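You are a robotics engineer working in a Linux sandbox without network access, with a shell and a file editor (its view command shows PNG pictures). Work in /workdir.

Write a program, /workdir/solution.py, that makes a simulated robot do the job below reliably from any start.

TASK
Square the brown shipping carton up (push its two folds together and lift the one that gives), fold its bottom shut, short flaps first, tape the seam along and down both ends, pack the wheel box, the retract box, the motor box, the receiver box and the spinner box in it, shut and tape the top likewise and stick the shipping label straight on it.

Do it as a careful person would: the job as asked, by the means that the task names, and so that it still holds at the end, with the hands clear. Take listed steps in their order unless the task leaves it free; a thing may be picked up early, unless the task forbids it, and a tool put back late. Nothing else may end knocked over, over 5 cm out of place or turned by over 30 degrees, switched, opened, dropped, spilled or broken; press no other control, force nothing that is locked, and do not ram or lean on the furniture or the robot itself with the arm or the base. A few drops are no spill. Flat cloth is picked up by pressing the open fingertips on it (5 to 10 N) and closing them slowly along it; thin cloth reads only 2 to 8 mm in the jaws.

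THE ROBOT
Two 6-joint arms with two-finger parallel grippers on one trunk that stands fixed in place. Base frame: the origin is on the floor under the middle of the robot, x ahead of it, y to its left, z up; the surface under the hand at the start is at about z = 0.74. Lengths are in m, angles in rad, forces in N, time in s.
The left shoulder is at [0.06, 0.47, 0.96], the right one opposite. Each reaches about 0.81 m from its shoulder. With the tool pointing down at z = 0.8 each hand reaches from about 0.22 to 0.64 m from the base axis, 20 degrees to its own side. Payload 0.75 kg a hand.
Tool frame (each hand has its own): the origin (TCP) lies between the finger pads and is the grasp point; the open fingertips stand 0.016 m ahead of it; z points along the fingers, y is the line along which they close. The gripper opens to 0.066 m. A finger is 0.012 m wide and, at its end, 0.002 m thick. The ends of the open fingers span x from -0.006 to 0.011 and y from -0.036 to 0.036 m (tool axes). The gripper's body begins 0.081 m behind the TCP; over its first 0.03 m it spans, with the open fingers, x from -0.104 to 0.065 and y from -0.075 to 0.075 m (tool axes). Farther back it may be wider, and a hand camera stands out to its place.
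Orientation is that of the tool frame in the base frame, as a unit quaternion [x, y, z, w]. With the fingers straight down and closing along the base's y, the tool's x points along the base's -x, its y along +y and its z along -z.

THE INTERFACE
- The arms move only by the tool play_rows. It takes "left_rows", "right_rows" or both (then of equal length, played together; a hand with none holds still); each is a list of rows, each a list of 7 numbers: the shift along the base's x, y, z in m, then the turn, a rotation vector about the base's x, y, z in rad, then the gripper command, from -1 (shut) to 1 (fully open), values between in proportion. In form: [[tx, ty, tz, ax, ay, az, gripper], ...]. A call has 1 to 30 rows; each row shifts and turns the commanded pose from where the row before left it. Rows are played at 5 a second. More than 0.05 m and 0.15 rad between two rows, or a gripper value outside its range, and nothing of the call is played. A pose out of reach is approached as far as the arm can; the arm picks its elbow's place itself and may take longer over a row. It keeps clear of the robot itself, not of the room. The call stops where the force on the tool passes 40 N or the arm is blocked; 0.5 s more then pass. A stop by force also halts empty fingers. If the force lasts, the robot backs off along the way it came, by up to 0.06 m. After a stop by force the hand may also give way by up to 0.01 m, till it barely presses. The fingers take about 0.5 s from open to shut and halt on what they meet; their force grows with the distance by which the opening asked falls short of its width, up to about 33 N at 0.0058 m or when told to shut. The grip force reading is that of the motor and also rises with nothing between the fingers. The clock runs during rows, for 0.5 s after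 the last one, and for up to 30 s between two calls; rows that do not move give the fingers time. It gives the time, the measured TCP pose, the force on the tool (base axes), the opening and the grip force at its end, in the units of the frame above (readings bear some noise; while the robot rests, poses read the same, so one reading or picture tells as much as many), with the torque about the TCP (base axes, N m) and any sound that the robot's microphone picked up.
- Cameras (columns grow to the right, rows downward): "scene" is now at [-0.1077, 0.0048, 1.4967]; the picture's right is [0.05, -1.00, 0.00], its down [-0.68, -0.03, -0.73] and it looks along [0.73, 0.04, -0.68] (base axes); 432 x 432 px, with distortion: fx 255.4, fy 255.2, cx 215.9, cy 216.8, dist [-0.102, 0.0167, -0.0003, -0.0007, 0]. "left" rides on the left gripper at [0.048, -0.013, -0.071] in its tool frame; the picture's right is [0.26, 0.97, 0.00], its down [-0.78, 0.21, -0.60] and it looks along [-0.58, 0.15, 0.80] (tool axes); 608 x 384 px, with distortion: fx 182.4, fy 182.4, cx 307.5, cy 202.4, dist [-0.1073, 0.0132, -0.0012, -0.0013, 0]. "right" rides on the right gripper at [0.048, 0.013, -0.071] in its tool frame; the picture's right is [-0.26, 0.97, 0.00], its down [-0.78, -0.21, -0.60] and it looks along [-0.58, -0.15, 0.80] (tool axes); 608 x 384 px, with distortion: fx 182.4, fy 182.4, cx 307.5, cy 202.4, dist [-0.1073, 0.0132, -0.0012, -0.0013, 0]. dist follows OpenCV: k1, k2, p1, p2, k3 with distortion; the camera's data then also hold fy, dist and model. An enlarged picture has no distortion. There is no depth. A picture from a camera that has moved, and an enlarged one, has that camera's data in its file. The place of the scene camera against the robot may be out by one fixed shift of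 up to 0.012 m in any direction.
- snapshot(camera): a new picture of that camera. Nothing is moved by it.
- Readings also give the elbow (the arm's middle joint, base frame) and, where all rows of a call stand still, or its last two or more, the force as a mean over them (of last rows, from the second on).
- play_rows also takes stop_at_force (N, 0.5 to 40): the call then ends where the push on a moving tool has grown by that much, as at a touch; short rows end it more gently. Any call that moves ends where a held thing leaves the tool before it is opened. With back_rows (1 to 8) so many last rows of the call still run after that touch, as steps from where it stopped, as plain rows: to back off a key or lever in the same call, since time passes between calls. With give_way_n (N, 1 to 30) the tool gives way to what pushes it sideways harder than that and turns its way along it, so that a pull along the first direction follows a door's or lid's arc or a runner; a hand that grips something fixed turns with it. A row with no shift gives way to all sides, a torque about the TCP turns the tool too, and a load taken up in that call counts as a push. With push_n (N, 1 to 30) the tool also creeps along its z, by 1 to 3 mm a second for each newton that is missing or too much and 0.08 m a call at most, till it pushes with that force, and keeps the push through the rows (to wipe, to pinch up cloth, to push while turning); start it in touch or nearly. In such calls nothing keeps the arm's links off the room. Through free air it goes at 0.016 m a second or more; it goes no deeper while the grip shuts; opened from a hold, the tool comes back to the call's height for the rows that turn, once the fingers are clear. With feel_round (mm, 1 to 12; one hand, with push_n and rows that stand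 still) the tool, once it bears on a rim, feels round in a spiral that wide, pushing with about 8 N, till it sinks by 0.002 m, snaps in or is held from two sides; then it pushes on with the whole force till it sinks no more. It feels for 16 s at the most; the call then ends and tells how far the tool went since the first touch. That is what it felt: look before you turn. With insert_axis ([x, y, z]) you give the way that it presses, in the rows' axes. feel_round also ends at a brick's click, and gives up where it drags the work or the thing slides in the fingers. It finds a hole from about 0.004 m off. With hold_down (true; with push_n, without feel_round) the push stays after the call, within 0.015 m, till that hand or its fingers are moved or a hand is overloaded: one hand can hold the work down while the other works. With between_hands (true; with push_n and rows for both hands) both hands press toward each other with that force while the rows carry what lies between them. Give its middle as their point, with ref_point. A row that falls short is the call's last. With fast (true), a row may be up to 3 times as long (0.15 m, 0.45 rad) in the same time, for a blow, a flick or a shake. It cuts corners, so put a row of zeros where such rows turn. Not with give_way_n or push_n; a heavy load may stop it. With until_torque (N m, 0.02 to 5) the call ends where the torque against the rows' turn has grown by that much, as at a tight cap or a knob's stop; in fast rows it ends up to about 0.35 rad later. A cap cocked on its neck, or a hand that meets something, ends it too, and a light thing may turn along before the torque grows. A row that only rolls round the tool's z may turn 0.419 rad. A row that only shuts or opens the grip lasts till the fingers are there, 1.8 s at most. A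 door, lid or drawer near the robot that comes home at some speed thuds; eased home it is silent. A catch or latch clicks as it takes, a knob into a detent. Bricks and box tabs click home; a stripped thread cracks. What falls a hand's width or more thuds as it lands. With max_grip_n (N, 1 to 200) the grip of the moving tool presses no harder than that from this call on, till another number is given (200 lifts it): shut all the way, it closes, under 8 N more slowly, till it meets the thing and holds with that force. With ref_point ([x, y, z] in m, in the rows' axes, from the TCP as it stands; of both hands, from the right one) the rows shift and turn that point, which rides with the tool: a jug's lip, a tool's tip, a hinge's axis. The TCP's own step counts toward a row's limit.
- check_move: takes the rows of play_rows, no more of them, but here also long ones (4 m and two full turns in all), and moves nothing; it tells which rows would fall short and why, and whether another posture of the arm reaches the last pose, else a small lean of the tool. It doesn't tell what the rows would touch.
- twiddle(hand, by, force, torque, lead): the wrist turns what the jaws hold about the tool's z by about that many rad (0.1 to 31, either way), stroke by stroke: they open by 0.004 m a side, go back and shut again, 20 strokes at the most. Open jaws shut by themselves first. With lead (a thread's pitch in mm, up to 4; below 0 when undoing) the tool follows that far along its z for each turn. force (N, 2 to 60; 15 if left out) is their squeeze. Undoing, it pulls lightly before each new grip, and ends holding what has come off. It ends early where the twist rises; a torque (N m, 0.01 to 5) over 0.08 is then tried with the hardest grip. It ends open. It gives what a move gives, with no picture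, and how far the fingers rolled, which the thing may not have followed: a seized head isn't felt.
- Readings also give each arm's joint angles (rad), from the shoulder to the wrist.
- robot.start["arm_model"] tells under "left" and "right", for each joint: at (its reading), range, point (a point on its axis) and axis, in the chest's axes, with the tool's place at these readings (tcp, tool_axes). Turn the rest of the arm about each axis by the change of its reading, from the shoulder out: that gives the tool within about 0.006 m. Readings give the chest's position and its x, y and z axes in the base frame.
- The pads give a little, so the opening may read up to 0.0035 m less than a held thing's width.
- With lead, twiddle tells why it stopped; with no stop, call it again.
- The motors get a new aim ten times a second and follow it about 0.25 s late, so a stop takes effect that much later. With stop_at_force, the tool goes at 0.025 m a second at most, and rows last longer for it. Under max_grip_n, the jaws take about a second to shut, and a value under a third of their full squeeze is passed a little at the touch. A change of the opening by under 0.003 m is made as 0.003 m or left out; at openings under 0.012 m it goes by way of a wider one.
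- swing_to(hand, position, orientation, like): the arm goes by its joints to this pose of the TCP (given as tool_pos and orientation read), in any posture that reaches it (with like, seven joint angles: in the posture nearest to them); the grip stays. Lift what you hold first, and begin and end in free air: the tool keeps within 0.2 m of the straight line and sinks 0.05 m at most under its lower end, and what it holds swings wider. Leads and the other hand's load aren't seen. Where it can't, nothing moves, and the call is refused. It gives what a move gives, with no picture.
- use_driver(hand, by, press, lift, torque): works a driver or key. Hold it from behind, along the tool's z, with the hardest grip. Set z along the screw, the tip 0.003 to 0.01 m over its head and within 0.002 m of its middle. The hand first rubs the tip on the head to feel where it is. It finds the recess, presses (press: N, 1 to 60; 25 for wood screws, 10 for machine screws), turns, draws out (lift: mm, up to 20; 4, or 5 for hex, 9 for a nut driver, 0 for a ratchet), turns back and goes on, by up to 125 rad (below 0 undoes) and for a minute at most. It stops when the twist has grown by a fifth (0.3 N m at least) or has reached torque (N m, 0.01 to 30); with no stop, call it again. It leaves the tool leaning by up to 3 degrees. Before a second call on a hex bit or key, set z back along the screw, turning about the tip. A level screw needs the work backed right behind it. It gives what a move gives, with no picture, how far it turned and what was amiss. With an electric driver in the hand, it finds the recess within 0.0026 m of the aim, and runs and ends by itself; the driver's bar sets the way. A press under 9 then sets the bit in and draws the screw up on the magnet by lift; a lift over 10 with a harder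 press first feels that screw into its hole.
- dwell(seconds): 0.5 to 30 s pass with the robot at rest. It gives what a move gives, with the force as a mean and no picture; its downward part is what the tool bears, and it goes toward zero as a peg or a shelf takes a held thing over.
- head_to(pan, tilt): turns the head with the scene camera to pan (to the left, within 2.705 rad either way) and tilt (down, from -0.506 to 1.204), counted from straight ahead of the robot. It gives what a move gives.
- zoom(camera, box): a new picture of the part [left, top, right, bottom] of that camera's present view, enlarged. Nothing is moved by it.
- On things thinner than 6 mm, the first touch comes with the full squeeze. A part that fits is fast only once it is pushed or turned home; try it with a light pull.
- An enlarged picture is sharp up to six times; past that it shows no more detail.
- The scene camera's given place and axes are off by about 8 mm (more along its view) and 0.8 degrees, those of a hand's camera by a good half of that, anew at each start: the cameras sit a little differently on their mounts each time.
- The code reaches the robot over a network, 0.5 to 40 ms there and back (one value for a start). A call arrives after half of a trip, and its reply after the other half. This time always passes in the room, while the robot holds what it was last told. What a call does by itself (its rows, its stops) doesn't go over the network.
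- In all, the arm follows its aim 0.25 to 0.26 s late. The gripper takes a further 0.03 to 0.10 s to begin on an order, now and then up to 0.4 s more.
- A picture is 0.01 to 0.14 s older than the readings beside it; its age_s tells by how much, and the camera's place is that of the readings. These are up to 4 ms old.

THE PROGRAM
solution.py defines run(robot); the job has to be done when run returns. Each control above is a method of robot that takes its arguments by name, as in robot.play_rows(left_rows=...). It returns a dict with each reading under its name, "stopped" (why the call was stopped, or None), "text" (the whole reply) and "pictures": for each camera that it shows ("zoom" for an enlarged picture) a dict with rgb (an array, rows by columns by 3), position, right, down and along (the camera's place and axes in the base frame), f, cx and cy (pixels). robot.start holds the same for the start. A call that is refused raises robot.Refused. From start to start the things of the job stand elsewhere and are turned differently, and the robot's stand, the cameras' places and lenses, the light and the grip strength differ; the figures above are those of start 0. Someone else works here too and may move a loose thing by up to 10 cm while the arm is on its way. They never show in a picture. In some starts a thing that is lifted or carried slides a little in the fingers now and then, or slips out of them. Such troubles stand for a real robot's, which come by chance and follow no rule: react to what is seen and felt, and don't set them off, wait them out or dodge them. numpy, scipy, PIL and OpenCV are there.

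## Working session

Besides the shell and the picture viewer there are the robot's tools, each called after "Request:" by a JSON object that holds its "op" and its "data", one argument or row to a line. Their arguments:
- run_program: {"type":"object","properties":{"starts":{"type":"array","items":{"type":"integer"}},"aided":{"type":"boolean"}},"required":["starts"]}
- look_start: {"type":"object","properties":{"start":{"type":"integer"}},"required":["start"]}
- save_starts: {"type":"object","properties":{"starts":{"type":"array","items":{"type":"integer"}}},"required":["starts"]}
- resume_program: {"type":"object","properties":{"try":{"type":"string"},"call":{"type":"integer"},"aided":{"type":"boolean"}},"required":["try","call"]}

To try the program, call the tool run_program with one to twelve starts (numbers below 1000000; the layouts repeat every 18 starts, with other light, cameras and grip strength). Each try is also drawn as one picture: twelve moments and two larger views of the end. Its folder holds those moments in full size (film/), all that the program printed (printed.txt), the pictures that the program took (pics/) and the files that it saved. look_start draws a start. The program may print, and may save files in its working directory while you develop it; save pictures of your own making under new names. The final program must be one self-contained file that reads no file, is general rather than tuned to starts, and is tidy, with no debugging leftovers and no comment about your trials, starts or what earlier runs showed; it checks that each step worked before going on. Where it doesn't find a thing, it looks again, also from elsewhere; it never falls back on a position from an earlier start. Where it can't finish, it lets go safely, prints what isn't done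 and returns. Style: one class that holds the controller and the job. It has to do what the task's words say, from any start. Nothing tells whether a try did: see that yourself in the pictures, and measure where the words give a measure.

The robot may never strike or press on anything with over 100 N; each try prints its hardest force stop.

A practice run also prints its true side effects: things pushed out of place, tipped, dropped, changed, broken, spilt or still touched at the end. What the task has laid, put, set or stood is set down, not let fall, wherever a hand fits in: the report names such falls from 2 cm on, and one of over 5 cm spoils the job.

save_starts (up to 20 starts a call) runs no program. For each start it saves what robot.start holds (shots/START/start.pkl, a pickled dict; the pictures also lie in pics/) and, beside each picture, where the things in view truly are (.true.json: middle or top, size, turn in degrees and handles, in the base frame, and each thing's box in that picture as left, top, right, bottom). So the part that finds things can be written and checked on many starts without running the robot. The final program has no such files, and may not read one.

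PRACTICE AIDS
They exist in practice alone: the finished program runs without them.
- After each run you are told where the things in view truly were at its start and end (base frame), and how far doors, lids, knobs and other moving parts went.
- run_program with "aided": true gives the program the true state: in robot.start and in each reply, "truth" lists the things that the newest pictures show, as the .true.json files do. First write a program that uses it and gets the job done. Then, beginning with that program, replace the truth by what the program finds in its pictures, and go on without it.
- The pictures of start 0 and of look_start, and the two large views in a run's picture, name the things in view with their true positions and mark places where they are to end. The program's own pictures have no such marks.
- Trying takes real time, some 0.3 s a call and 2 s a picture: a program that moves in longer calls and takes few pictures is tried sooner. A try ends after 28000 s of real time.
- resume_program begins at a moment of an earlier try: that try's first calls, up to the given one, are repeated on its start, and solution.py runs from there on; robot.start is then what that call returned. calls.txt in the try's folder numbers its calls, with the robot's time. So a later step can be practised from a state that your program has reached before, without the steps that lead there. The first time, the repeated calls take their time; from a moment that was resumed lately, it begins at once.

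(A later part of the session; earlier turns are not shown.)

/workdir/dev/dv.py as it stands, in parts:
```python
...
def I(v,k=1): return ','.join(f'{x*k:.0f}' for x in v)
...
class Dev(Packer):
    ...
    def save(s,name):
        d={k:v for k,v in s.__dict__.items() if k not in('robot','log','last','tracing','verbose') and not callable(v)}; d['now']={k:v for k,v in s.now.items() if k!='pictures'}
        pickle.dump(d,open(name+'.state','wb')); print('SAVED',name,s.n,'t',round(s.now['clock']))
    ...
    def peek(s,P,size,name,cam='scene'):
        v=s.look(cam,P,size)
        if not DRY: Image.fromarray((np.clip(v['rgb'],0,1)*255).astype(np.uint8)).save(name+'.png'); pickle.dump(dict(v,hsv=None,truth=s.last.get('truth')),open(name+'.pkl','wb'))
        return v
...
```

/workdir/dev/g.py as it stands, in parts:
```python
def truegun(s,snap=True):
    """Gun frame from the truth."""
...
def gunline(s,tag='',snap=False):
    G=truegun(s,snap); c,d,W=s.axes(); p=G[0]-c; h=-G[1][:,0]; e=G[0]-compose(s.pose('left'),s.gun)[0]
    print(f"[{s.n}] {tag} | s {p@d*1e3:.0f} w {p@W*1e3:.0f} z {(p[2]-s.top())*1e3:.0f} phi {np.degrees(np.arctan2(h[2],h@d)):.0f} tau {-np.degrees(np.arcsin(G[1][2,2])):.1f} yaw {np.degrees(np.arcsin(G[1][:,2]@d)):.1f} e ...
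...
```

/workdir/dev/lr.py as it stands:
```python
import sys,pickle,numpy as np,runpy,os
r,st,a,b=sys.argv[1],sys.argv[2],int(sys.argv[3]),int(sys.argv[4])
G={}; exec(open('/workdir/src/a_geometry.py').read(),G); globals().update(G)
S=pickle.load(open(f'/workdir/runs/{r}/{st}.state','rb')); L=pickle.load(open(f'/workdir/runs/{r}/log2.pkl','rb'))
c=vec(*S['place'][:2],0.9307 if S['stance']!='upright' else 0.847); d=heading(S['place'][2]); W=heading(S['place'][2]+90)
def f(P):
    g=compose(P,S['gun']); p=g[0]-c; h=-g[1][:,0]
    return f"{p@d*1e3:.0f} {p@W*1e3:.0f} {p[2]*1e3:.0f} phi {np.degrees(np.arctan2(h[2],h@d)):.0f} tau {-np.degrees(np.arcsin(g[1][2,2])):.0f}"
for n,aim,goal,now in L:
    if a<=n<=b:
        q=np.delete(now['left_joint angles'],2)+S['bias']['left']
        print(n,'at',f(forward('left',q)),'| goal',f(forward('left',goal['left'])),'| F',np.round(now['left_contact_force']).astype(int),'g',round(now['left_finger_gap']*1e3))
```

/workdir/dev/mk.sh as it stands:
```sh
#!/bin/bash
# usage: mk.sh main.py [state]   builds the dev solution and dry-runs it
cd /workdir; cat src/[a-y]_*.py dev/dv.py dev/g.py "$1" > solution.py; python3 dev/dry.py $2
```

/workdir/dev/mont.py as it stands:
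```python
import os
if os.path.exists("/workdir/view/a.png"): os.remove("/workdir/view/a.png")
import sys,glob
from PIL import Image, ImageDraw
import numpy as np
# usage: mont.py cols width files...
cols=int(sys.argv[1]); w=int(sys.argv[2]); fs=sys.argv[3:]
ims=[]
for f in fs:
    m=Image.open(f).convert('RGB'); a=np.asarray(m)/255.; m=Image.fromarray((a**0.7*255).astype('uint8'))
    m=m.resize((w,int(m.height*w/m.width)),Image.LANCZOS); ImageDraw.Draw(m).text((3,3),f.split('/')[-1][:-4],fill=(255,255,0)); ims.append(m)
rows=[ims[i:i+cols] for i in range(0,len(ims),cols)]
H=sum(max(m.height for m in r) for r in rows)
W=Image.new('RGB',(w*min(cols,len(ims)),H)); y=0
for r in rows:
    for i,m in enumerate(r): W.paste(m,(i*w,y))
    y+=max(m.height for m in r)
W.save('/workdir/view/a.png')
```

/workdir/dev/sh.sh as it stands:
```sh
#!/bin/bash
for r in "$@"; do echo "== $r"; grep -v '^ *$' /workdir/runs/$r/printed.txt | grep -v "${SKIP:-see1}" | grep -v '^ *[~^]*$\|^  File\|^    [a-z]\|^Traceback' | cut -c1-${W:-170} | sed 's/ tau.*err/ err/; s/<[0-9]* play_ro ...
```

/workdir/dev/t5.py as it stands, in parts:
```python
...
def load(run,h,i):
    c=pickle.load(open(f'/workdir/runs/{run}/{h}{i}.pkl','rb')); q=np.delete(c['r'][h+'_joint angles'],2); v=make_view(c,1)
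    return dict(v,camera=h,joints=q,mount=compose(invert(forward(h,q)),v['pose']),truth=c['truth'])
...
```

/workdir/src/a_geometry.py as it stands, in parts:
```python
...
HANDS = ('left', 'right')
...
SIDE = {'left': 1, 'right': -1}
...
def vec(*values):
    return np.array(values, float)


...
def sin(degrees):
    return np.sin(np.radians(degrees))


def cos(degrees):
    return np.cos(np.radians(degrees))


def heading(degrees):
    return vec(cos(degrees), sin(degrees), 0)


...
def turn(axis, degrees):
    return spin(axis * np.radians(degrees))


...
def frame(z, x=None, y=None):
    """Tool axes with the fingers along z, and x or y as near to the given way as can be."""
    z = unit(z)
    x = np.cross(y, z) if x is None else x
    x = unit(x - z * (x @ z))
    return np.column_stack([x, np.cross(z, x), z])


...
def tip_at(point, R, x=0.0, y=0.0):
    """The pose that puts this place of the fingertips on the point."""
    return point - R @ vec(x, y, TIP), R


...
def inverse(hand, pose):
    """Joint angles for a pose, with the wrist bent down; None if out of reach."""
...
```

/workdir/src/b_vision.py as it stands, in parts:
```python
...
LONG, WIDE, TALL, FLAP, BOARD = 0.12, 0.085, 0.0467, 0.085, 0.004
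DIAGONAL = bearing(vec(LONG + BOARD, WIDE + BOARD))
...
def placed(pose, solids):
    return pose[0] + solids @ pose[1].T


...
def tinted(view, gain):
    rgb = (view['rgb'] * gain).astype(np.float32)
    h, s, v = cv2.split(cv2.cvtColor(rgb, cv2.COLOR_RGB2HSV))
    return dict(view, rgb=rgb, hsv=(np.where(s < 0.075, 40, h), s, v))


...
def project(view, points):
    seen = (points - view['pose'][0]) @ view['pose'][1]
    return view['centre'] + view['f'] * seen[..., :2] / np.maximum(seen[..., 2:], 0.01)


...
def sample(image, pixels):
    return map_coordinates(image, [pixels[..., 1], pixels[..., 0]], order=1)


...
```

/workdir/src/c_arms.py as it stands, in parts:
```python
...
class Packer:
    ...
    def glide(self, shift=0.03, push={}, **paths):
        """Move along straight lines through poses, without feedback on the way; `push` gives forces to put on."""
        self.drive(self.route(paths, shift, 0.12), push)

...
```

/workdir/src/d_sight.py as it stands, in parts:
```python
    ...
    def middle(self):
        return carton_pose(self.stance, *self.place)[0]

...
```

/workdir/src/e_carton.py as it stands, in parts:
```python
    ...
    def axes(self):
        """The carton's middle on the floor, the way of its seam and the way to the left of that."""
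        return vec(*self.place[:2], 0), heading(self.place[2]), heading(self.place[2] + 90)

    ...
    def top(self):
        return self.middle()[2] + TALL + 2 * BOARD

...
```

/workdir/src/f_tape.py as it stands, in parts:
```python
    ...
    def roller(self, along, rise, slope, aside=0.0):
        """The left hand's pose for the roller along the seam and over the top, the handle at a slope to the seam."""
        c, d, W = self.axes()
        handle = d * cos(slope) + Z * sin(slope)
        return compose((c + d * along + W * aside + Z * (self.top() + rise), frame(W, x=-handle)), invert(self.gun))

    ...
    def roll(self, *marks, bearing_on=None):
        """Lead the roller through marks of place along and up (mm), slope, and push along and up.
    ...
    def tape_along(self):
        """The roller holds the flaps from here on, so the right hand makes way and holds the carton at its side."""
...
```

Request:
{"op": "resume_program", "data": {
  "try": "084_start19",
  "call": 170,
  "aided": true
}}

```text
start 19: the program ran to its end; ended at 250 s after 44 calls; force stops 0; side effects: spares carton back bottom is still touched; spares carton front bottom is still touched; tape gun is still touched; picture: runs/085_start19/film.png
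truly, at the start (base frame, m): wheel box middle [0.37, -0.4, 0.755], turned -113.0 degrees; brown shipping carton inside top [0.287, 0.048, 0.828], turned -81.0 degrees; retract box middle [0.528, -0.247, 0.756], turned 24.0 degrees; motor box middle [0.321, -0.295, 0.76], turned 160.0 degrees; receiver box middle [0.419, -0.266, 0.752], turned 126.0 degrees; spinner box middle [0.481, -0.389, 0.761], turned -28.0 degrees; shipping label middle [0.458, 0.476, 0.815], turned -93.0 degrees; brown shipping carton left bottom flap middle [0.237, 0.076, 0.749], turned to 0.0 degrees (shut 90.0, open 0.0); brown shipping carton left wall middle [0.325, 0.09, 0.749], turned to 2.0 degrees (shut 90.0, open 0.0); brown shipping carton front bottom flap middle [0.238, 0.041, 0.742], turned to 0.0 degrees (shut 90.0, open 0.0); brown shipping carton left top flap middle [0.414, 0.103, 0.749], turned to 0.0 degrees (shut 90.0, open 0.0); brown shipping carton front top flap middle [0.424, 0.069, 0.742], turned to 0.0 degrees (shut 90.0, open 0.0); brown shipping carton back wall middle [0.357, -0.113, 0.752], turned to 178.0 degrees (shut 90.0, open 0.0); brown shipping carton back bottom flap middle [0.264, -0.127, 0.752], turned to 0.0 degrees (shut 90.0, open 0.0); brown shipping carton back top flap middle [0.449, -0.099, 0.752], turned to 0.0 degrees (shut 90.0, open 0.0); red tape gun middle [0.467, 0.309, 0.769], turned 3.0 degrees
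truly, at the end (base frame, m): brown shipping carton middle [0.301, 0.13, 0.876], turned -138.0 degrees; wheel box middle [0.37, -0.4, 0.755], turned -113.0 degrees; brown shipping carton inside top [0.358, 0.066, 0.921], turned -138.0 degrees; motor box middle [0.321, -0.295, 0.76], turned 160.0 degrees; receiver box middle [0.419, -0.266, 0.752], turned 126.0 degrees; spinner box middle [0.481, -0.389, 0.761], turned -28.0 degrees; shipping label middle [0.458, 0.476, 0.815], turned -93.0 degrees; brown shipping carton back bottom flap middle [0.392, 0.037, 0.927], turned to 90.3 degrees (shut 90.0, open 0.0); brown shipping carton left bottom flap middle [0.421, 0.119, 0.923], turned to 90.2 degrees (shut 90.0, open 0.0); brown shipping carton front bottom flap middle [0.329, 0.098, 0.928], turned to 89.1 degrees (shut 90.0, open 0.0); red tape gun middle [0.193, -0.081, 1.001], turned 41.0 degrees; brown shipping carton back wall middle [0.421, 0.005, 0.876], turned to 87.9 degrees (shut 90.0, open 0.0); brown shipping carton left wall middle [0.452, 0.149, 0.876], turned to 92.1 degrees (shut 90.0, open 0.0); brown shipping carton left top flap middle [0.452, 0.149, 0.786], turned to -1.1 degrees (shut 90.0, open 0.0); brown shipping carton front top flap middle [0.302, 0.128, 0.783], turned to 3.5 degrees (shut 90.0, open 0.0); brown shipping carton right top flap middle [0.27, -0.013, 0.787], turned to 0.7 degrees (shut 90.0, open 0.0)
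truly, parts that move: brown shipping carton left bottom flap turns from 90 (shut) to 0 (open) degrees: 0 at the start, 0 to 169.2 on the way, 90.2 at the end; brown shipping carton left wall turns from 90 (shut) to 0 (open) degrees: 2 at the start, 2 to 103.5 on the way, 92.1 at the end; brown shipping carton front bottom flap turns from 90 (shut) to 0 (open) degrees: 0 at the start, -3.4 to 90.3 on the way, 89.1 at the end; brown shipping carton left top flap turns from 90 (shut) to 0 (open) degrees: 0 at the start, -1.2 to 0 on the way, -1.1 at the end; brown shipping carton front top flap turns from 90 (shut) to 0 (open) degrees: 0 at the start, 0 to 3.9 on the way, 3.5 at the end; brown shipping carton back wall turns from 90 (shut) to 0 (open) degrees: 178 at the start, 76.5 to 178 on the way, 87.9 at the end; brown shipping carton back bottom flap turns from 90 (shut) to 0 (open) degrees: 0 at the start, -17.3 to 90.3 on the way, 90.3 at the end; brown shipping carton back top flap turns from 90 (shut) to 0 (open) degrees: 0 at the start, -1.6 to 2.8 on the way, -1.2 at the end
```

```bash
cd /workdir; bash dev/sh.sh $(ls runs | tail -1)
```

```text
== 085_start19
SAVED hold 179 t 218
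SAVED felt 199 t 241
[200] felt | s 77 w 167 z 5 phi 47 err 1,2,6 g 22
[204] in | s -151 w 1 z -36 phi 112 err -2,3,6 g 22
SAVED in 204 t 248
[206] -136,-44,112,3,0 | s -138 w 3 z -46 phi 110 err -10,3,1 g 22
[-128. -47.12] [-2.3, -20.8, -0.5] 0.5661509324500531
 : kbf=90 fbf=89 lbf=90 lw=92 rbf=90 true 361,67,876 yaw 42
[209] -136,-44,112,3,0 | s -137 w 3 z -46 phi 110 err -10,2,1 g 22
[-126.955 -47.163] [-2.8, -19.5, -1.1] 0.5638546371644748
 : kbf=90 fbf=89 lbf=90 lw=92 rbf=90 true 361,68,876 yaw 42
 rip =>[212] -136,-44,112,4,0 | s -136 w 1 z -51 phi 107 err -20,2,-6 g 23
[-115.861 -44.407] [-3.7, -20.8, -0.8] 0.562851468059637
 : kbf=90 fbf=89 lbf=90 lw=92 rbf=90 true 361,68,876 yaw 42
```

```bash
cd /workdir; grep -n "heard" runs/084_start18/printed.txt | tr -d '\n' | sed 's/play_rows> heard://g' | tr -s ' '; echo; grep -n "heard" runs/084_start23/printed.txt | tr -d '\n' | sed 's/play_rows> heard://g'| tr -s ' '; echo; python3 dev/lr.py 084_start18 11tape 205 238 2>&1 | head -3; ls runs/084_start18/*.png runs/084_start23/*.png;  python3 dev/mont.py 3 400 runs/084_start18/tape_seam*.png runs/084_start23/tape_seam*.png
```

```text
32: <207 rip33: <208 rip34: <213 snap, rip35: <221 rip36: <222 rip37: <223 rip, rip38: <224 rip, rip39: <228 rip40: <230 rip41: <235 snap46: <258 thud
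29: <192 rip30: <193 rip31: <198 rip32: <206 rip33: <207 rip34: <208 rip, rip35: <209 rip, rip36: <210 rip37: <213 rip38: <216 rip39: <221 snap90: <587 rip91: <590 rip92: <593 rip93: <600 rip94: <601 rip95: <602 rip, rip96: <603 rip, rip97: <604 rip98: <607 rip99: <610 rip100: <612 snap, rip101: <614 snap
Traceback (most recent call last):
  File "/workdir/dev/lr.py", line 12, in <module>
    print(n,'at',f(forward('left',q)),'| goal',f(forward('left',goal['left'])),'| F',np.round(now['left_contact_force']).astype(int),'g',round(now['left_finger_gap']*1e3))
runs/084_start18/film.png
runs/084_start18/leaflet.png
runs/084_start18/tape_seam11.png
runs/084_start23/film.png
runs/084_start23/leaflet.png
runs/084_start23/tape_seam10.png
runs/084_start23/tape_seam21.png
```

View /workdir/view/a.png

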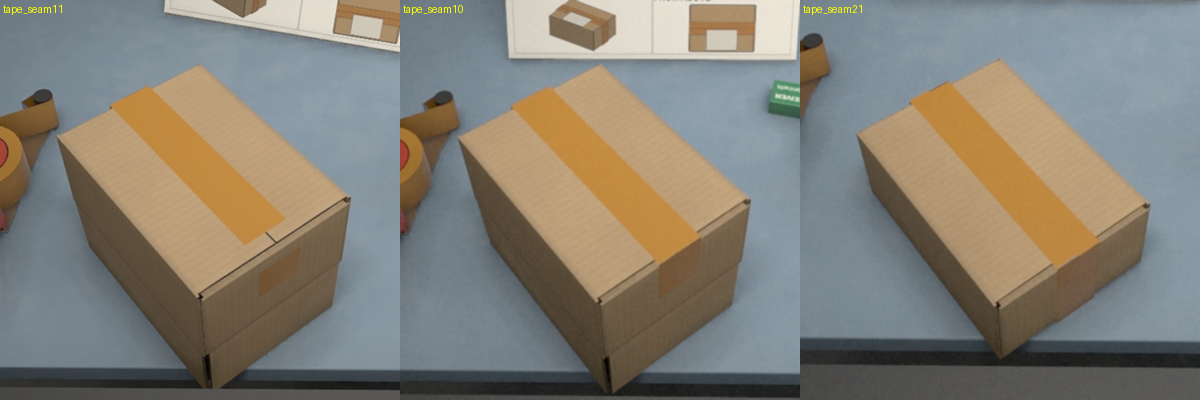

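```bash
cd /workdir; cat > dev/n5.py <<'E'
def main(robot,S):
    s=Dev(robot,'085_start19/in',204); S.append(s); s.verbose=True
    def r(m,b=None): p=s.roll(m,bearing_on=b); print('      believed',I(p)); return p
    r((-136,-44,112,4.5,0))
    wall=r((-136,-44,112,4.5,0),0)[0]
    for rise in range(-32,30,7): r((wall,rise,111,4.5,1))
    r((-98,10,105,1,-7))
    s.peek(s.middle()-s.axes()[1]*0.13+Z*0.03,0.2,'stuck')
E
bash dev/mk.sh dev/n5.py 085_start19/in | tail -1
```

```text
dry ok 229
```

Request:
{"op": "resume_program", "data": {
  "try": "085_start19",
  "call": 204,
  "aided": true
}}

```text
start 19: the program ran to its end; ended at 258 s after 25 calls; force stops 0; side effects: spares carton back bottom is still touched; tape gun is still touched; picture: runs/086_start19/film.png
truly, at the start (base frame, m): wheel box middle [0.37, -0.4, 0.755], turned -113.0 degrees; brown shipping carton inside top [0.287, 0.048, 0.828], turned -81.0 degrees; retract box middle [0.528, -0.247, 0.756], turned 24.0 degrees; motor box middle [0.321, -0.295, 0.76], turned 160.0 degrees; receiver box middle [0.419, -0.266, 0.752], turned 126.0 degrees; spinner box middle [0.481, -0.389, 0.761], turned -28.0 degrees; shipping label middle [0.458, 0.476, 0.815], turned -93.0 degrees; brown shipping carton left bottom flap middle [0.237, 0.076, 0.749], turned to 0.0 degrees (shut 90.0, open 0.0); brown shipping carton left wall middle [0.325, 0.09, 0.749], turned to 2.0 degrees (shut 90.0, open 0.0); brown shipping carton front bottom flap middle [0.238, 0.041, 0.742], turned to 0.0 degrees (shut 90.0, open 0.0); brown shipping carton left top flap middle [0.414, 0.103, 0.749], turned to 0.0 degrees (shut 90.0, open 0.0); brown shipping carton front top flap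 middle [0.424, 0.069, 0.742], turned to 0.0 degrees (shut 90.0, open 0.0); brown shipping carton back wall middle [0.357, -0.113, 0.752], turned to 178.0 degrees (shut 90.0, open 0.0); brown shipping carton back bottom flap middle [0.264, -0.127, 0.752], turned to 0.0 degrees (shut 90.0, open 0.0); brown shipping carton back top flap middle [0.449, -0.099, 0.752], turned to 0.0 degrees (shut 90.0, open 0.0); red tape gun middle [0.467, 0.309, 0.769], turned 3.0 degrees
truly, at the end (base frame, m): brown shipping carton middle [0.301, 0.131, 0.876], turned -138.0 degrees; wheel box middle [0.37, -0.4, 0.755], turned -113.0 degrees; brown shipping carton inside top [0.359, 0.066, 0.921], turned -138.0 degrees; retract box middle [0.504, -0.25, 0.756], turned 34.0 degrees; motor box middle [0.321, -0.295, 0.76], turned 160.0 degrees; receiver box middle [0.419, -0.266, 0.752], turned 126.0 degrees; spinner box middle [0.481, -0.389, 0.761], turned -28.0 degrees; shipping label middle [0.458, 0.476, 0.815], turned -93.0 degrees; brown shipping carton back bottom flap middle [0.392, 0.038, 0.927], turned to 90.3 degrees (shut 90.0, open 0.0); brown shipping carton left bottom flap middle [0.421, 0.119, 0.923], turned to 90.2 degrees (shut 90.0, open 0.0); brown shipping carton front bottom flap middle [0.33, 0.099, 0.927], turned to 90.1 degrees (shut 90.0, open 0.0); red tape gun middle [0.229, -0.048, 1.059], turned 36.0 degrees; brown shipping carton right bottom flap middle [0.301, 0.017, 0.923], turned to 90.4 degrees (shut 90.0, open 0.0); brown shipping carton back wall middle [0.421, 0.006, 0.876], turned to 87.9 degrees (shut 90.0, open 0.0); brown shipping carton left wall middle [0.452, 0.149, 0.876], turned to 92.1 degrees (shut 90.0, open 0.0); brown shipping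 carton right wall middle [0.27, -0.013, 0.876], turned to 92.1 degrees (shut 90.0, open 0.0)
truly, parts that move: brown shipping carton left bottom flap turns from 90 (shut) to 0 (open) degrees: 0 at the start, 0 to 90.3 on the way, 90.2 at the end; brown shipping carton left wall turns from 90 (shut) to 0 (open) degrees: 2 at the start, 2 to 92.1 on the way, 92.1 at the end; brown shipping carton front bottom flap turns from 90 (shut) to 0 (open) degrees: 0 at the start, 0 to 90.1 on the way, 90.1 at the end; brown shipping carton left top flap turns from 90 (shut) to 0 (open) degrees: 0 at the start, -1.2 to 0 on the way, -1.1 at the end; brown shipping carton front top flap turns from 90 (shut) to 0 (open) degrees: 0 at the start, 0 to 0.6 on the way, 0.6 at the end; brown shipping carton back wall turns from 90 (shut) to 0 (open) degrees: 178 at the start, 87.9 to 178 on the way, 87.9 at the end; brown shipping carton back bottom flap turns from 90 (shut) to 0 (open) degrees: 0 at the start, 0 to 90.3 on the way, 90.3 at the end; brown shipping carton back top flap turns from 90 (shut) to 0 (open) degrees: 0 at the start, -1.3 to 2.2 on the way, -1.3 at the end
```

```bash
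cd /workdir; bash dev/sh.sh $(ls runs | tail -1) | paste - - | cut -c1-200
```

```text
== 086_start19	[206] -136,-44,112,4,0 | s -137 w -1 z -62 phi 108 err -16,-4,-17 g 23
 believed -122,-45	[208] -136,-44,112,4,0 | s -136 w -4 z -62 phi 106 err -16,-6,-16 g 23
 believed -120,-46	 rip =>[210] -120,-32,111,4,1 | s -137 w 2 z -52 phi 105 err -19,-1,-16 g 23
 believed -118,-35	[212] -120,-25,111,4,1 | s -136 w -0 z -44 phi 105 err -20,-2,-18 g 23
 believed -116,-26	 rip =>[214] -120,-18,111,4,1 | s -137 w 1 z -36 phi 104 err -21,0,-18 g 23
 believed -116,-18	[216] -120,-11,111,4,1 | s -136 w 1 z -20 phi 104 err -19,-2,-17 g 23
 believed -116,-3	[218] -120,-4,111,4,1 | s -135 w -0 z -18 phi 105 err -19,-1,-17 g 23
 believed -116,-1	[220] -120,3,111,4,1 | s -137 w 3 z -8 phi 104 err -20,0,-17 g 23
 believed -117,10	[222] -120,10,111,4,1 | s -136 w 2 z -3 phi 104 err -20,1,-18 g 23
 believed -116,15	 rip =>[224] -120,17,111,4,1 | s -130 w -1 z 6 phi 106 err -18,-2,-16 g 23
 believed -111,22	[226] -120,24,111,4,1 | s -81 w -8 z 26 phi 114 err 1,-3,-8 g 22
 believed -82,33	 rip =>[228] -98,10,105,1,-7 | s -83 w -2 z 10 phi 109 err 8,-0,-3 g 22
 believed -91,13	
```

```bash
cd /workdir; python3 dev/mont.py 2 500 runs/086_start19/stuck.png runs/085_start19/stuck.png
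```

```text
(no output)
```

View /workdir/view/a.png

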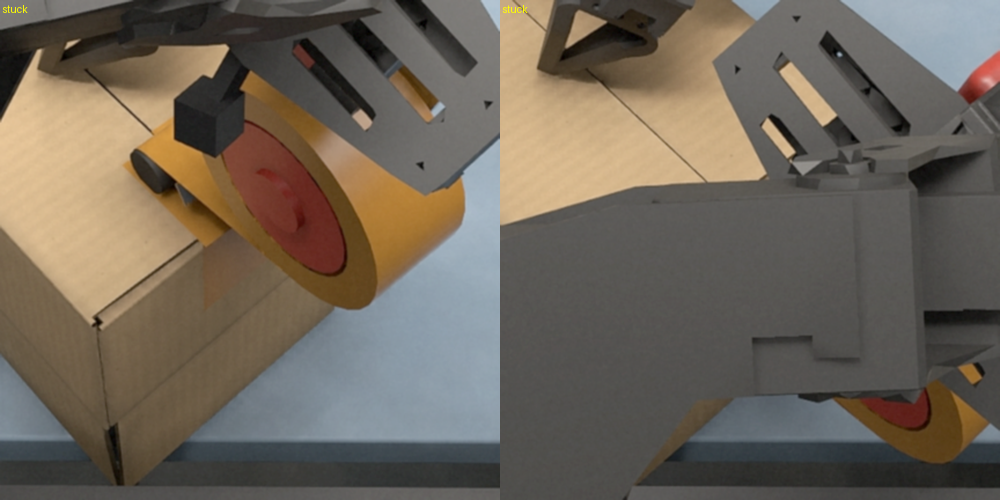

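```bash
cd /workdir; python3 - <<'E'
import pickle
S=pickle.load(open('/workdir/runs/084_start23/20hold.state','rb')); G=pickle.load(open('/workdir/runs/085_start19/felt.state','rb'))
S['gun']=G['gun']; pickle.dump(S,open('/workdir/runs/084_start23/x.state','wb'))
E
python3 dev/lr.py 084_start23 x 603 619; rm runs/084_start23/x.state
```

```text
603 at 93 -20 -3 phi 48 tau 5 | goal 95 -23 3 phi 50 tau 7 | F [-8  1  4] g 22
604 at 131 -15 -7 phi 41 tau 5 | goal 125 -23 15 phi 40 tau 6 | F [-11   2  -5] g 22
605 at 140 -16 -8 phi 32 tau 4 | goal 140 -23 5 phi 32 tau 5 | F [-12   1  -3] g 22
606 at 135 -18 -18 phi 23 tau 2 | goal 140 -23 -11 phi 24 tau 4 | F [-14   0  -2] g 22
607 at 127 -16 -18 phi 19 tau 2 | goal 136 -23 -13 phi 20 tau 4 | F [-9  2 -2] g 22
608 at 125 -15 -30 phi 19 tau 1 | goal 127 -23 -17 phi 20 tau 4 | F [20  3 -9] g 22
609 at 125 -17 -31 phi 19 tau 2 | goal 125 -23 -27 phi 20 tau 4 | F [ 6  4 -1] g 22
610 at 126 -19 -38 phi 19 tau 2 | goal 125 -23 -37 phi 20 tau 4 | F [1 4 0] g 22
611 at 125 -18 -47 phi 19 tau 3 | goal 125 -23 -45 phi 20 tau 4 | F [-4  4  0] g 22
612 at 123 -15 -56 phi 31 tau 3 | goal 125 -23 -45 phi 32 tau 5 | F [18  2 -9] g 22
613 at 164 -18 -53 phi 54 tau 5 | goal 170 -23 -42 phi 55 tau 7 | F [13 -3 -6] g 22
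614 at 115 151 29 phi 74 tau 7 | goal 119 147 33 phi 75 tau 8 | F [ 6 -2 -3] g 22
615 at 114 153 27 phi 74 tau 7 | goal 119 147 33 phi 75 tau 8 | F [ 7 -2 -3] g 22
616 at 115 153 27 phi 74 tau 7 | goal 119 147 33 phi 75 tau 8 | F [ 5  0 -4] g 22
617 at 122 208 21 phi 98 tau -9 | goal 125 202 27 phi 99 tau -10 | F [-6  3 -7] g 22
618 at 327 55 -106 phi 168 tau -80 | goal 325 47 -101 phi 168 tau -80 | F [ 2 -1 -1] g 22
619 at 326 48 -111 phi 169 tau -81 | goal 325 47 -113 phi 168 tau -80 | F [-7  5 18] g 22
```

```bash
cd /workdir; ls runs/*/far.pkl runs/*/end.pkl runs/*/tape_seam*.pkl; cat > dev/t9.py <<'E'
import pickle,sys,glob,os
exec(open('/workdir/src/a_geometry.py').read()+open('/workdir/src/b_vision.py').read())
np.set_printoptions(precision=2,suppress=True,linewidth=200)
for f in sys.argv[1:]:
    v=pickle.load(open(f,'rb')); v=tinted(v,1); d0=os.path.dirname(f); n=os.path.basename(f)
    st=d0+'/'+(n[9:11]+'tape' if 'seam' in n else 'far')+'.state'
    S=pickle.load(open(st,'rb')); c=vec(*S['place'][:2],0.9307 if S['stance']!='upright' else 0.847); d=heading(S['place'][2]); W=heading(S['place'][2]+90)
    def ratio(line):
        on,off=(np.median([sample(v['hsv'][1],project(v,line+W*a)) for a in A],axis=0) for A in((-0.008,0,0.008),(-0.06,-0.05,0.05,0.06)))
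        return on/off
    e=1 if 'far' in n else -1
    print(f[5:],'wall',ratio(np.array([c+d*0.124*e-Z*k for k in np.arange(0.004,0.07,0.006)])))
    if e<0: print('    top',ratio(np.array([c+d*k for k in (-0.122,-0.118,-0.114,-0.11,-0.1,-0.05,0,0.05,0.1,0.11,0.114,0.118,0.122)])))
E
python3 dev/t9.py runs/*/far.pkl runs/*/tape_seam*.pkl 2>&1 | tail -20
```

```text
runs/071_start8/tape_seam10.pkl
runs/074_start8/tape_seam10.pkl
runs/076_start3/end.pkl
runs/077_start8/end.pkl
runs/080_start8/end.pkl
runs/082_start12/end.pkl
runs/082_start12/far.pkl
runs/083_start8/end.pkl
runs/083_start8/far.pkl
runs/084_start18/tape_seam11.pkl
runs/084_start23/tape_seam10.pkl
runs/084_start23/tape_seam21.pkl
082_start12/far.pkl wall [0.86 1.12 0.91 0.95 0.91 0.89 0.96 0.97 1.01 1.02 1.01]
083_start8/far.pkl wall [1.34 1.09 1.05 1.02 1.02 1.02 0.98 1.02 1.07 1.08 1.  ]
071_start8/tape_seam10.pkl wall [1.55 1.33 1.27 1.28 1.27 1.26 1.24 1.04 1.   1.   0.99]
    top [1.65 1.53 1.71 1.69 1.7  1.68 1.71 1.69 1.72 1.82 6.24 2.98 0.5 ]
074_start8/tape_seam10.pkl wall [1.59 1.52 1.26 1.24 1.22 1.22 1.2  1.03 1.01 1.   1.  ]
    top [1.36 1.56 1.72 1.7  1.02 0.97 1.53 1.69 1.72 1.84 4.12 2.97 0.75]
084_start18/tape_seam11.pkl wall [0.98 1.   1.01 1.16 1.33 1.34 1.31 1.34 1.32 1.32 1.1 ]
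    top [1.   0.98 1.   0.99 1.69 1.67 1.71 1.69 1.71 1.72 2.27 4.56 0.87]
084_start23/tape_seam10.pkl wall [1.44 1.31 1.31 1.31 1.27 1.27 1.25 1.25 1.29 1.27 1.01]
    top [1.7  1.55 1.71 1.7  1.7  1.7  1.71 1.71 1.74 1.78 3.27 3.34 0.45]
084_start23/tape_seam21.pkl wall [1.17 1.2  1.17 1.14 1.14 1.07 1.11 1.12 1.12 1.1  1.05]
    top [1.52 1.65 1.58 1.69 1.68 1.69 1.7  1.7  1.71 1.75 1.84 3.91 2.55]
```

```bash
cd /workdir; python3 dev/mont.py 2 600 runs/082_start12/far.png runs/083_start8/far.png
```

```text
(no output)
```

View /workdir/view/a.png

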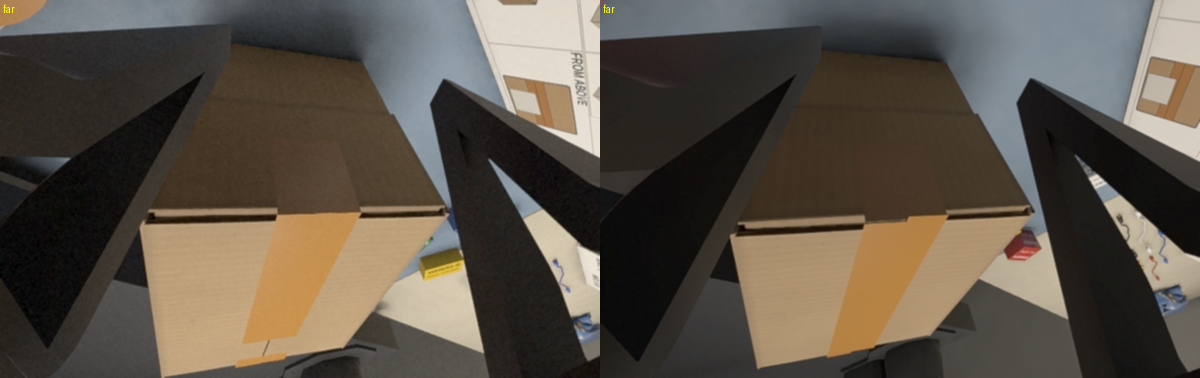

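```bash
cd /workdir; cat > dev/n5.py <<'E'
def main(robot,S):
    s=Dev(robot,'085_start19/in',204); S.append(s)
    s.roll((-136,-40,112,3,0)); wall=s.roll((-136,-40,112,4,0),bearing_on=0)[0]
    s.roll((wall,-20,112,4,1),(wall,-5,111,4,1))
    for rise in range(4,40,5):
        p=s.roll((wall,rise,111,3.5,1)); gunline(s,rise,True)
        if p[0]>wall+15: break
    s.roll((-98,10,105,1,-7)); gunline(s,'down',True)
    s.tape_along(); s.save('along'); s.peek(s.middle(),0.4,'along')
    d=s.axes()[1]
    def go(a,z,w=0,f=0):
        s.heard=''; s.glide(0.02,{'left':-Z*f},left=s.roller(a/1e3,z/1e3,80,w/1e3)); G=truegun(s); c,d,W=s.axes(); p=G[0]-c
        return f"({p@d*1e3:.0f},{p@W*1e3:.0f},{(p[2]-s.top())*1e3:.0f}){s.heard.replace('heard:','')}"
    for h,D,dw in ((12,25,0),(25,25,0),(40,10,0),(12,50,0),(12,25,10),(12,-20,0),(12,80,0)):
        go(-60,90); go(-60,25)
        o=[go(-60,10,0,6),go(-30,10,0,6),go(-30,12+h),go(-30+D,12+h,dw),go(-30+D,10,dw,6),go(D,10,dw,6)]
        print('EXP',h,D,dw,*o)
E
bash dev/mk.sh dev/n5.py 085_start19/in | tail -1
```

```text
dry ok 332
```

Request:
{"op": "resume_program", "data": {
  "try": "085_start19",
  "call": 204,
  "aided": true
}}

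```text
start 19: the program ran to its end; ended at 339 s after 138 calls; force stops 0; side effects: spares carton back bottom is still touched; tape gun is still touched; picture: runs/087_start19/film.png
truly, at the start (base frame, m): wheel box middle [0.37, -0.4, 0.755], turned -113.0 degrees; brown shipping carton inside top [0.287, 0.048, 0.828], turned -81.0 degrees; retract box middle [0.528, -0.247, 0.756], turned 24.0 degrees; motor box middle [0.321, -0.295, 0.76], turned 160.0 degrees; receiver box middle [0.419, -0.266, 0.752], turned 126.0 degrees; spinner box middle [0.481, -0.389, 0.761], turned -28.0 degrees; shipping label middle [0.458, 0.476, 0.815], turned -93.0 degrees; brown shipping carton left bottom flap middle [0.237, 0.076, 0.749], turned to 0.0 degrees (shut 90.0, open 0.0); brown shipping carton left wall middle [0.325, 0.09, 0.749], turned to 2.0 degrees (shut 90.0, open 0.0); brown shipping carton front bottom flap middle [0.238, 0.041, 0.742], turned to 0.0 degrees (shut 90.0, open 0.0); brown shipping carton left top flap middle [0.414, 0.103, 0.749], turned to 0.0 degrees (shut 90.0, open 0.0); brown shipping carton front top flap middle [0.424, 0.069, 0.742], turned to 0.0 degrees (shut 90.0, open 0.0); brown shipping carton back wall middle [0.357, -0.113, 0.752], turned to 178.0 degrees (shut 90.0, open 0.0); brown shipping carton back bottom flap middle [0.264, -0.127, 0.752], turned to 0.0 degrees (shut 90.0, open 0.0); brown shipping carton back top flap middle [0.449, -0.099, 0.752], turned to 0.0 degrees (shut 90.0, open 0.0); red tape gun middle [0.467, 0.309, 0.769], turned 3.0 degrees
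truly, at the end (base frame, m): brown shipping carton middle [0.302, 0.129, 0.876], turned -138.0 degrees; wheel box middle [0.37, -0.4, 0.755], turned -113.0 degrees; brown shipping carton inside top [0.36, 0.064, 0.921], turned -138.0 degrees; retract box middle [0.504, -0.25, 0.756], turned 34.0 degrees; motor box middle [0.321, -0.295, 0.76], turned 160.0 degrees; receiver box middle [0.419, -0.266, 0.752], turned 126.0 degrees; spinner box middle [0.481, -0.389, 0.761], turned -28.0 degrees; shipping label middle [0.458, 0.476, 0.815], turned -93.0 degrees; brown shipping carton back bottom flap middle [0.394, 0.036, 0.927], turned to 90.3 degrees (shut 90.0, open 0.0); brown shipping carton back wall middle [0.422, 0.004, 0.876], turned to 87.9 degrees (shut 90.0, open 0.0); brown shipping carton right bottom flap middle [0.302, 0.015, 0.923], turned to 90.3 degrees (shut 90.0, open 0.0); red tape gun middle [0.394, 0.099, 1.089], turned -151.0 degrees; brown shipping carton front bottom flap middle [0.331, 0.097, 0.927], turned to 90.2 degrees (shut 90.0, open 0.0); brown shipping carton left bottom flap middle [0.422, 0.118, 0.923], turned to 90.0 degrees (shut 90.0, open 0.0); brown shipping carton right wall middle [0.272, -0.015, 0.876], turned to 92.1 degrees (shut 90.0, open 0.0); brown shipping carton left wall middle [0.453, 0.148, 0.876], turned to 92.1 degrees (shut 90.0, open 0.0)
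truly, parts that move: brown shipping carton left bottom flap turns from 90 (shut) to 0 (open) degrees: 0 at the start, 0 to 90 on the way, 90 at the end; brown shipping carton left wall turns from 90 (shut) to 0 (open) degrees: 2 at the start, 2 to 92.1 on the way, 92.1 at the end; brown shipping carton front bottom flap turns from 90 (shut) to 0 (open) degrees: 0 at the start, 0 to 90.2 on the way, 90.2 at the end; brown shipping carton left top flap turns from 90 (shut) to 0 (open) degrees: 0 at the start, 0 to 0 on the way, 0 at the end; brown shipping carton front top flap turns from 90 (shut) to 0 (open) degrees: 0 at the start, 0 to 3.8 on the way, 3.2 at the end; brown shipping carton back wall turns from 90 (shut) to 0 (open) degrees: 178 at the start, 87.9 to 178 on the way, 87.9 at the end; brown shipping carton back bottom flap turns from 90 (shut) to 0 (open) degrees: 0 at the start, 0 to 90.3 on the way, 90.3 at the end; brown shipping carton back top flap turns from 90 (shut) to 0 (open) degrees: 0 at the start, 0 to 0 on the way, 0 at the end
```

```bash
cd /workdir; r=$(ls runs | tail -1); W=250 bash dev/sh.sh $r | head -12; grep EXP runs/$r/printed.txt
```

```text
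== 087_start19
 rip => rip => rip =>[210] 4 | s -136 w -2 z -2 phi 105 err -17,-2,-15 g 23
 rip =>[212] 9 | s -134 w -5 z 1 phi 106 err -19,-1,-17 g 23
[214] 14 | s -132 w -3 z 3 phi 106 err -17,-2,-15 g 23
[216] 19 | s -103 w -6 z 22 phi 112 err 0,-3,-8 g 22
 rip =>[218] down | s -80 w -3 z 11 phi 109 err 10,-2,-1 g 22
 rip => rip, rip => rip, rip =>SAVED along 229 t 277
 snap => rip => rip => rip =>EXP 12 25 0 (-63,9,10) rip (-37,7,10) rip (-28,6,17) (-6,6,16) (-6,11,11) rip (10,11,10)
 snap => rip => rip => rip => rip =>EXP 25 25 0 (-65,7,10) rip (-38,7,10) rip (-32,10,33) (-5,9,33) (-7,12,11) rip (16,11,10) rip
 snap => rip => rip => rip =>EXP 40 10 0 (-64,9,11) rip (-40,11,10) rip (-33,10,47) (-23,9,48) (-20,11,11) rip (3,14,10)
 snap => rip => rip => snap, rip => rip =>EXP 12 50 0 (-60,10,10) rip (-40,8,10) rip (-30,8,16) (20,10,15) (17,11,10) snap, rip (36,12,10) rip
 snap => rip => rip =>EXP 12 25 10 (-61,10,10) rip (-39,11,10) rip (-28,8,17) (-6,17,17) (-5,21,11) (19,24,10)
EXP 12 25 0 (-63,9,10) rip (-37,7,10) rip (-28,6,17) (-6,6,16) (-6,11,11) rip (10,11,10)
EXP 25 25 0 (-65,7,10) rip (-38,7,10) rip (-32,10,33) (-5,9,33) (-7,12,11) rip (16,11,10) rip
EXP 40 10 0 (-64,9,11) rip (-40,11,10) rip (-33,10,47) (-23,9,48) (-20,11,11) rip (3,14,10)
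EXP 12 50 0 (-60,10,10) rip (-40,8,10) rip (-30,8,16) (20,10,15) (17,11,10) snap, rip (36,12,10) rip
EXP 12 25 10 (-61,10,10) rip (-39,11,10) rip (-28,8,17) (-6,17,17) (-5,21,11) (19,24,10)
EXP 12 -20 0 (-62,11,10) rip (-37,12,10) rip (-32,9,18) (-52,11,21) (-50,12,10) rip (-27,12,10)
EXP 12 80 0 (-63,9,9) rip (-41,9,10) rip (-31,9,18) (50,7,18) (49,12,11) snap, rip (64,13,10)
```

```bash
cd /workdir; sed -i "s/sample(v\['hsv'\]\[1\],/sample(v['rgb'][...,0]\/(v['rgb'][...,1]+1e-3),/" dev/t9.py; python3 dev/t9.py runs/*/far.pkl runs/*/tape_seam*.pkl 2>&1 | tail -20
```

```text
082_start12/far.pkl wall [0.86 1.09 1.01 1.02 0.99 1.   1.04 1.06 1.06 1.08 1.06]
083_start8/far.pkl wall [1.21 1.12 1.13 1.09 1.11 1.08 1.06 1.08 1.09 1.08 0.99]
071_start8/tape_seam10.pkl wall [1.2  1.2  1.18 1.17 1.17 1.16 1.16 1.02 1.   1.   0.99]
    top [1.24 1.23 1.27 1.27 1.27 1.27 1.27 1.27 1.27 1.29 1.58 1.73 1.11]
074_start8/tape_seam10.pkl wall [1.22 1.26 1.16 1.15 1.15 1.15 1.14 1.03 1.01 1.01 1.  ]
    top [1.15 1.23 1.27 1.27 1.01 0.99 1.2  1.26 1.27 1.29 1.57 1.73 1.21]
084_start18/tape_seam11.pkl wall [0.99 0.99 1.   1.08 1.17 1.19 1.17 1.18 1.19 1.18 1.05]
    top [1.   0.99 1.   1.   1.27 1.26 1.27 1.26 1.26 1.27 1.35 1.78 1.29]
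084_start23/tape_seam10.pkl wall [1.23 1.18 1.17 1.18 1.17 1.16 1.16 1.15 1.17 1.14 1.02]
    top [1.24 1.23 1.27 1.26 1.28 1.27 1.27 1.27 1.28 1.28 1.44 1.75 1.13]
084_start23/tape_seam21.pkl wall [1.12 1.14 1.13 1.13 1.13 1.09 1.08 1.12 1.12 1.12 1.11]
    top [1.2  1.25 1.25 1.26 1.26 1.26 1.27 1.27 1.27 1.28 1.29 1.5  1.63]
```

```bash
cd /workdir; cat > dev/c2.py <<'E'
exec(''.join(open(f'/workdir/src/{f}.py').read() for f in('a_geometry','b_vision')))
def grid(*r): return np.array(np.meshgrid(*[np.linspace(a,b,9) for a,b in r])).reshape(3,-1).T
PARTS={'rail':grid((-.025,.025),(-.075,.075),(-.111,-.081)),'block':grid((-.104,-.06),(-.03,.03),(-.111,-.081)),'cube':grid((.03,.065),(-.03,.03),(-.095,-.06))}
def tips(place, z, roll, lean, deep):
    axes = turn(Z, place[2] + DIAGONAL) @ turn(X, roll) @ turn(Z, 45 - DIAGONAL)
    out, across, up = axes.T
    corner = axes @ turn(Z, -45) @ vec(LONG + BOARD, WIDE + BOARD, 0) - out * deep
    return {h: tip_at(vec(*place[:2], z) + corner * side, frame(-out * side * cos(lean) - up * sin(lean), y=across * side), 0.003) for h, side in SIDE.items()}, axes@turn(Z,-45)
for deep,z0,st in ((0.02,0.86,[(0.86,0,45),(0.808,-180,-38)]),(0.033,0.86,[(0.86,0,45),(0.86,0,38),(0.808,-180,-38),(0.808,-180,-33)]),(0.033,0.868,[(0.868,0,45),(0.868,0,40),(0.8,-180,-33),(0.8,-180,-30)])):
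  for z,roll,lean in st:
    T,A=tips(vec(0.38,0.02,47),z,roll,lean,deep); o=f'{deep} {z0} {z} {roll} {lean}:'
    for h in HANDS:
        for n,P in PARTS.items():
            w=placed(T[h],P); q=(w-vec(0.38,0.02,z))@A+Z*z0
            dd=np.abs(q-vec(0,0,(0.74+0.9307)/2))-vec(.124,.089,(0.9307-0.74)/2)
            D=np.linalg.norm(np.maximum(dd,0),axis=1)+np.minimum(dd.max(1),0)
            if h=='left': o+=f' {n} {D.min()*1e3:.0f} low {w[:,2].min():.3f}'
        o+=f' {h[0]} {inverse(h,T[h]) is not None}'
    print(o)
E
python3 dev/c2.py
```

```text
0.02 0.86 0.86 0 45: rail 36 low 0.909 block 93 low 0.853 cube 12 low 0.933 l True r True
0.02 0.86 0.808 -180 -38: rail 39 low 0.850 block 8 low 0.917 cube 57 low 0.806 l True r True
0.033 0.86 0.86 0 45: rail 24 low 0.909 block 80 low 0.853 cube 3 low 0.933 l True r True
0.033 0.86 0.86 0 38: rail 31 low 0.898 block 82 low 0.835 cube 6 low 0.928 l True r True
0.033 0.86 0.808 -180 -38: rail 26 low 0.850 block -2 low 0.917 cube 44 low 0.806 l True r True
0.033 0.86 0.808 -180 -33: rail 33 low 0.842 block 5 low 0.914 cube 45 low 0.797 l True r True
0.033 0.868 0.868 0 45: rail 29 low 0.917 block 80 low 0.861 cube 10 low 0.941 l True r True
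0.033 0.868 0.868 0 40: rail 32 low 0.909 block 82 low 0.848 cube 10 low 0.938 l True r True
0.033 0.868 0.8 -180 -33: rail 33 low 0.834 block 1 low 0.906 cube 45 low 0.789 l True r True
0.033 0.868 0.8 -180 -30: rail 37 low 0.829 block 5 low 0.903 cube 46 low 0.784 l True r True
```

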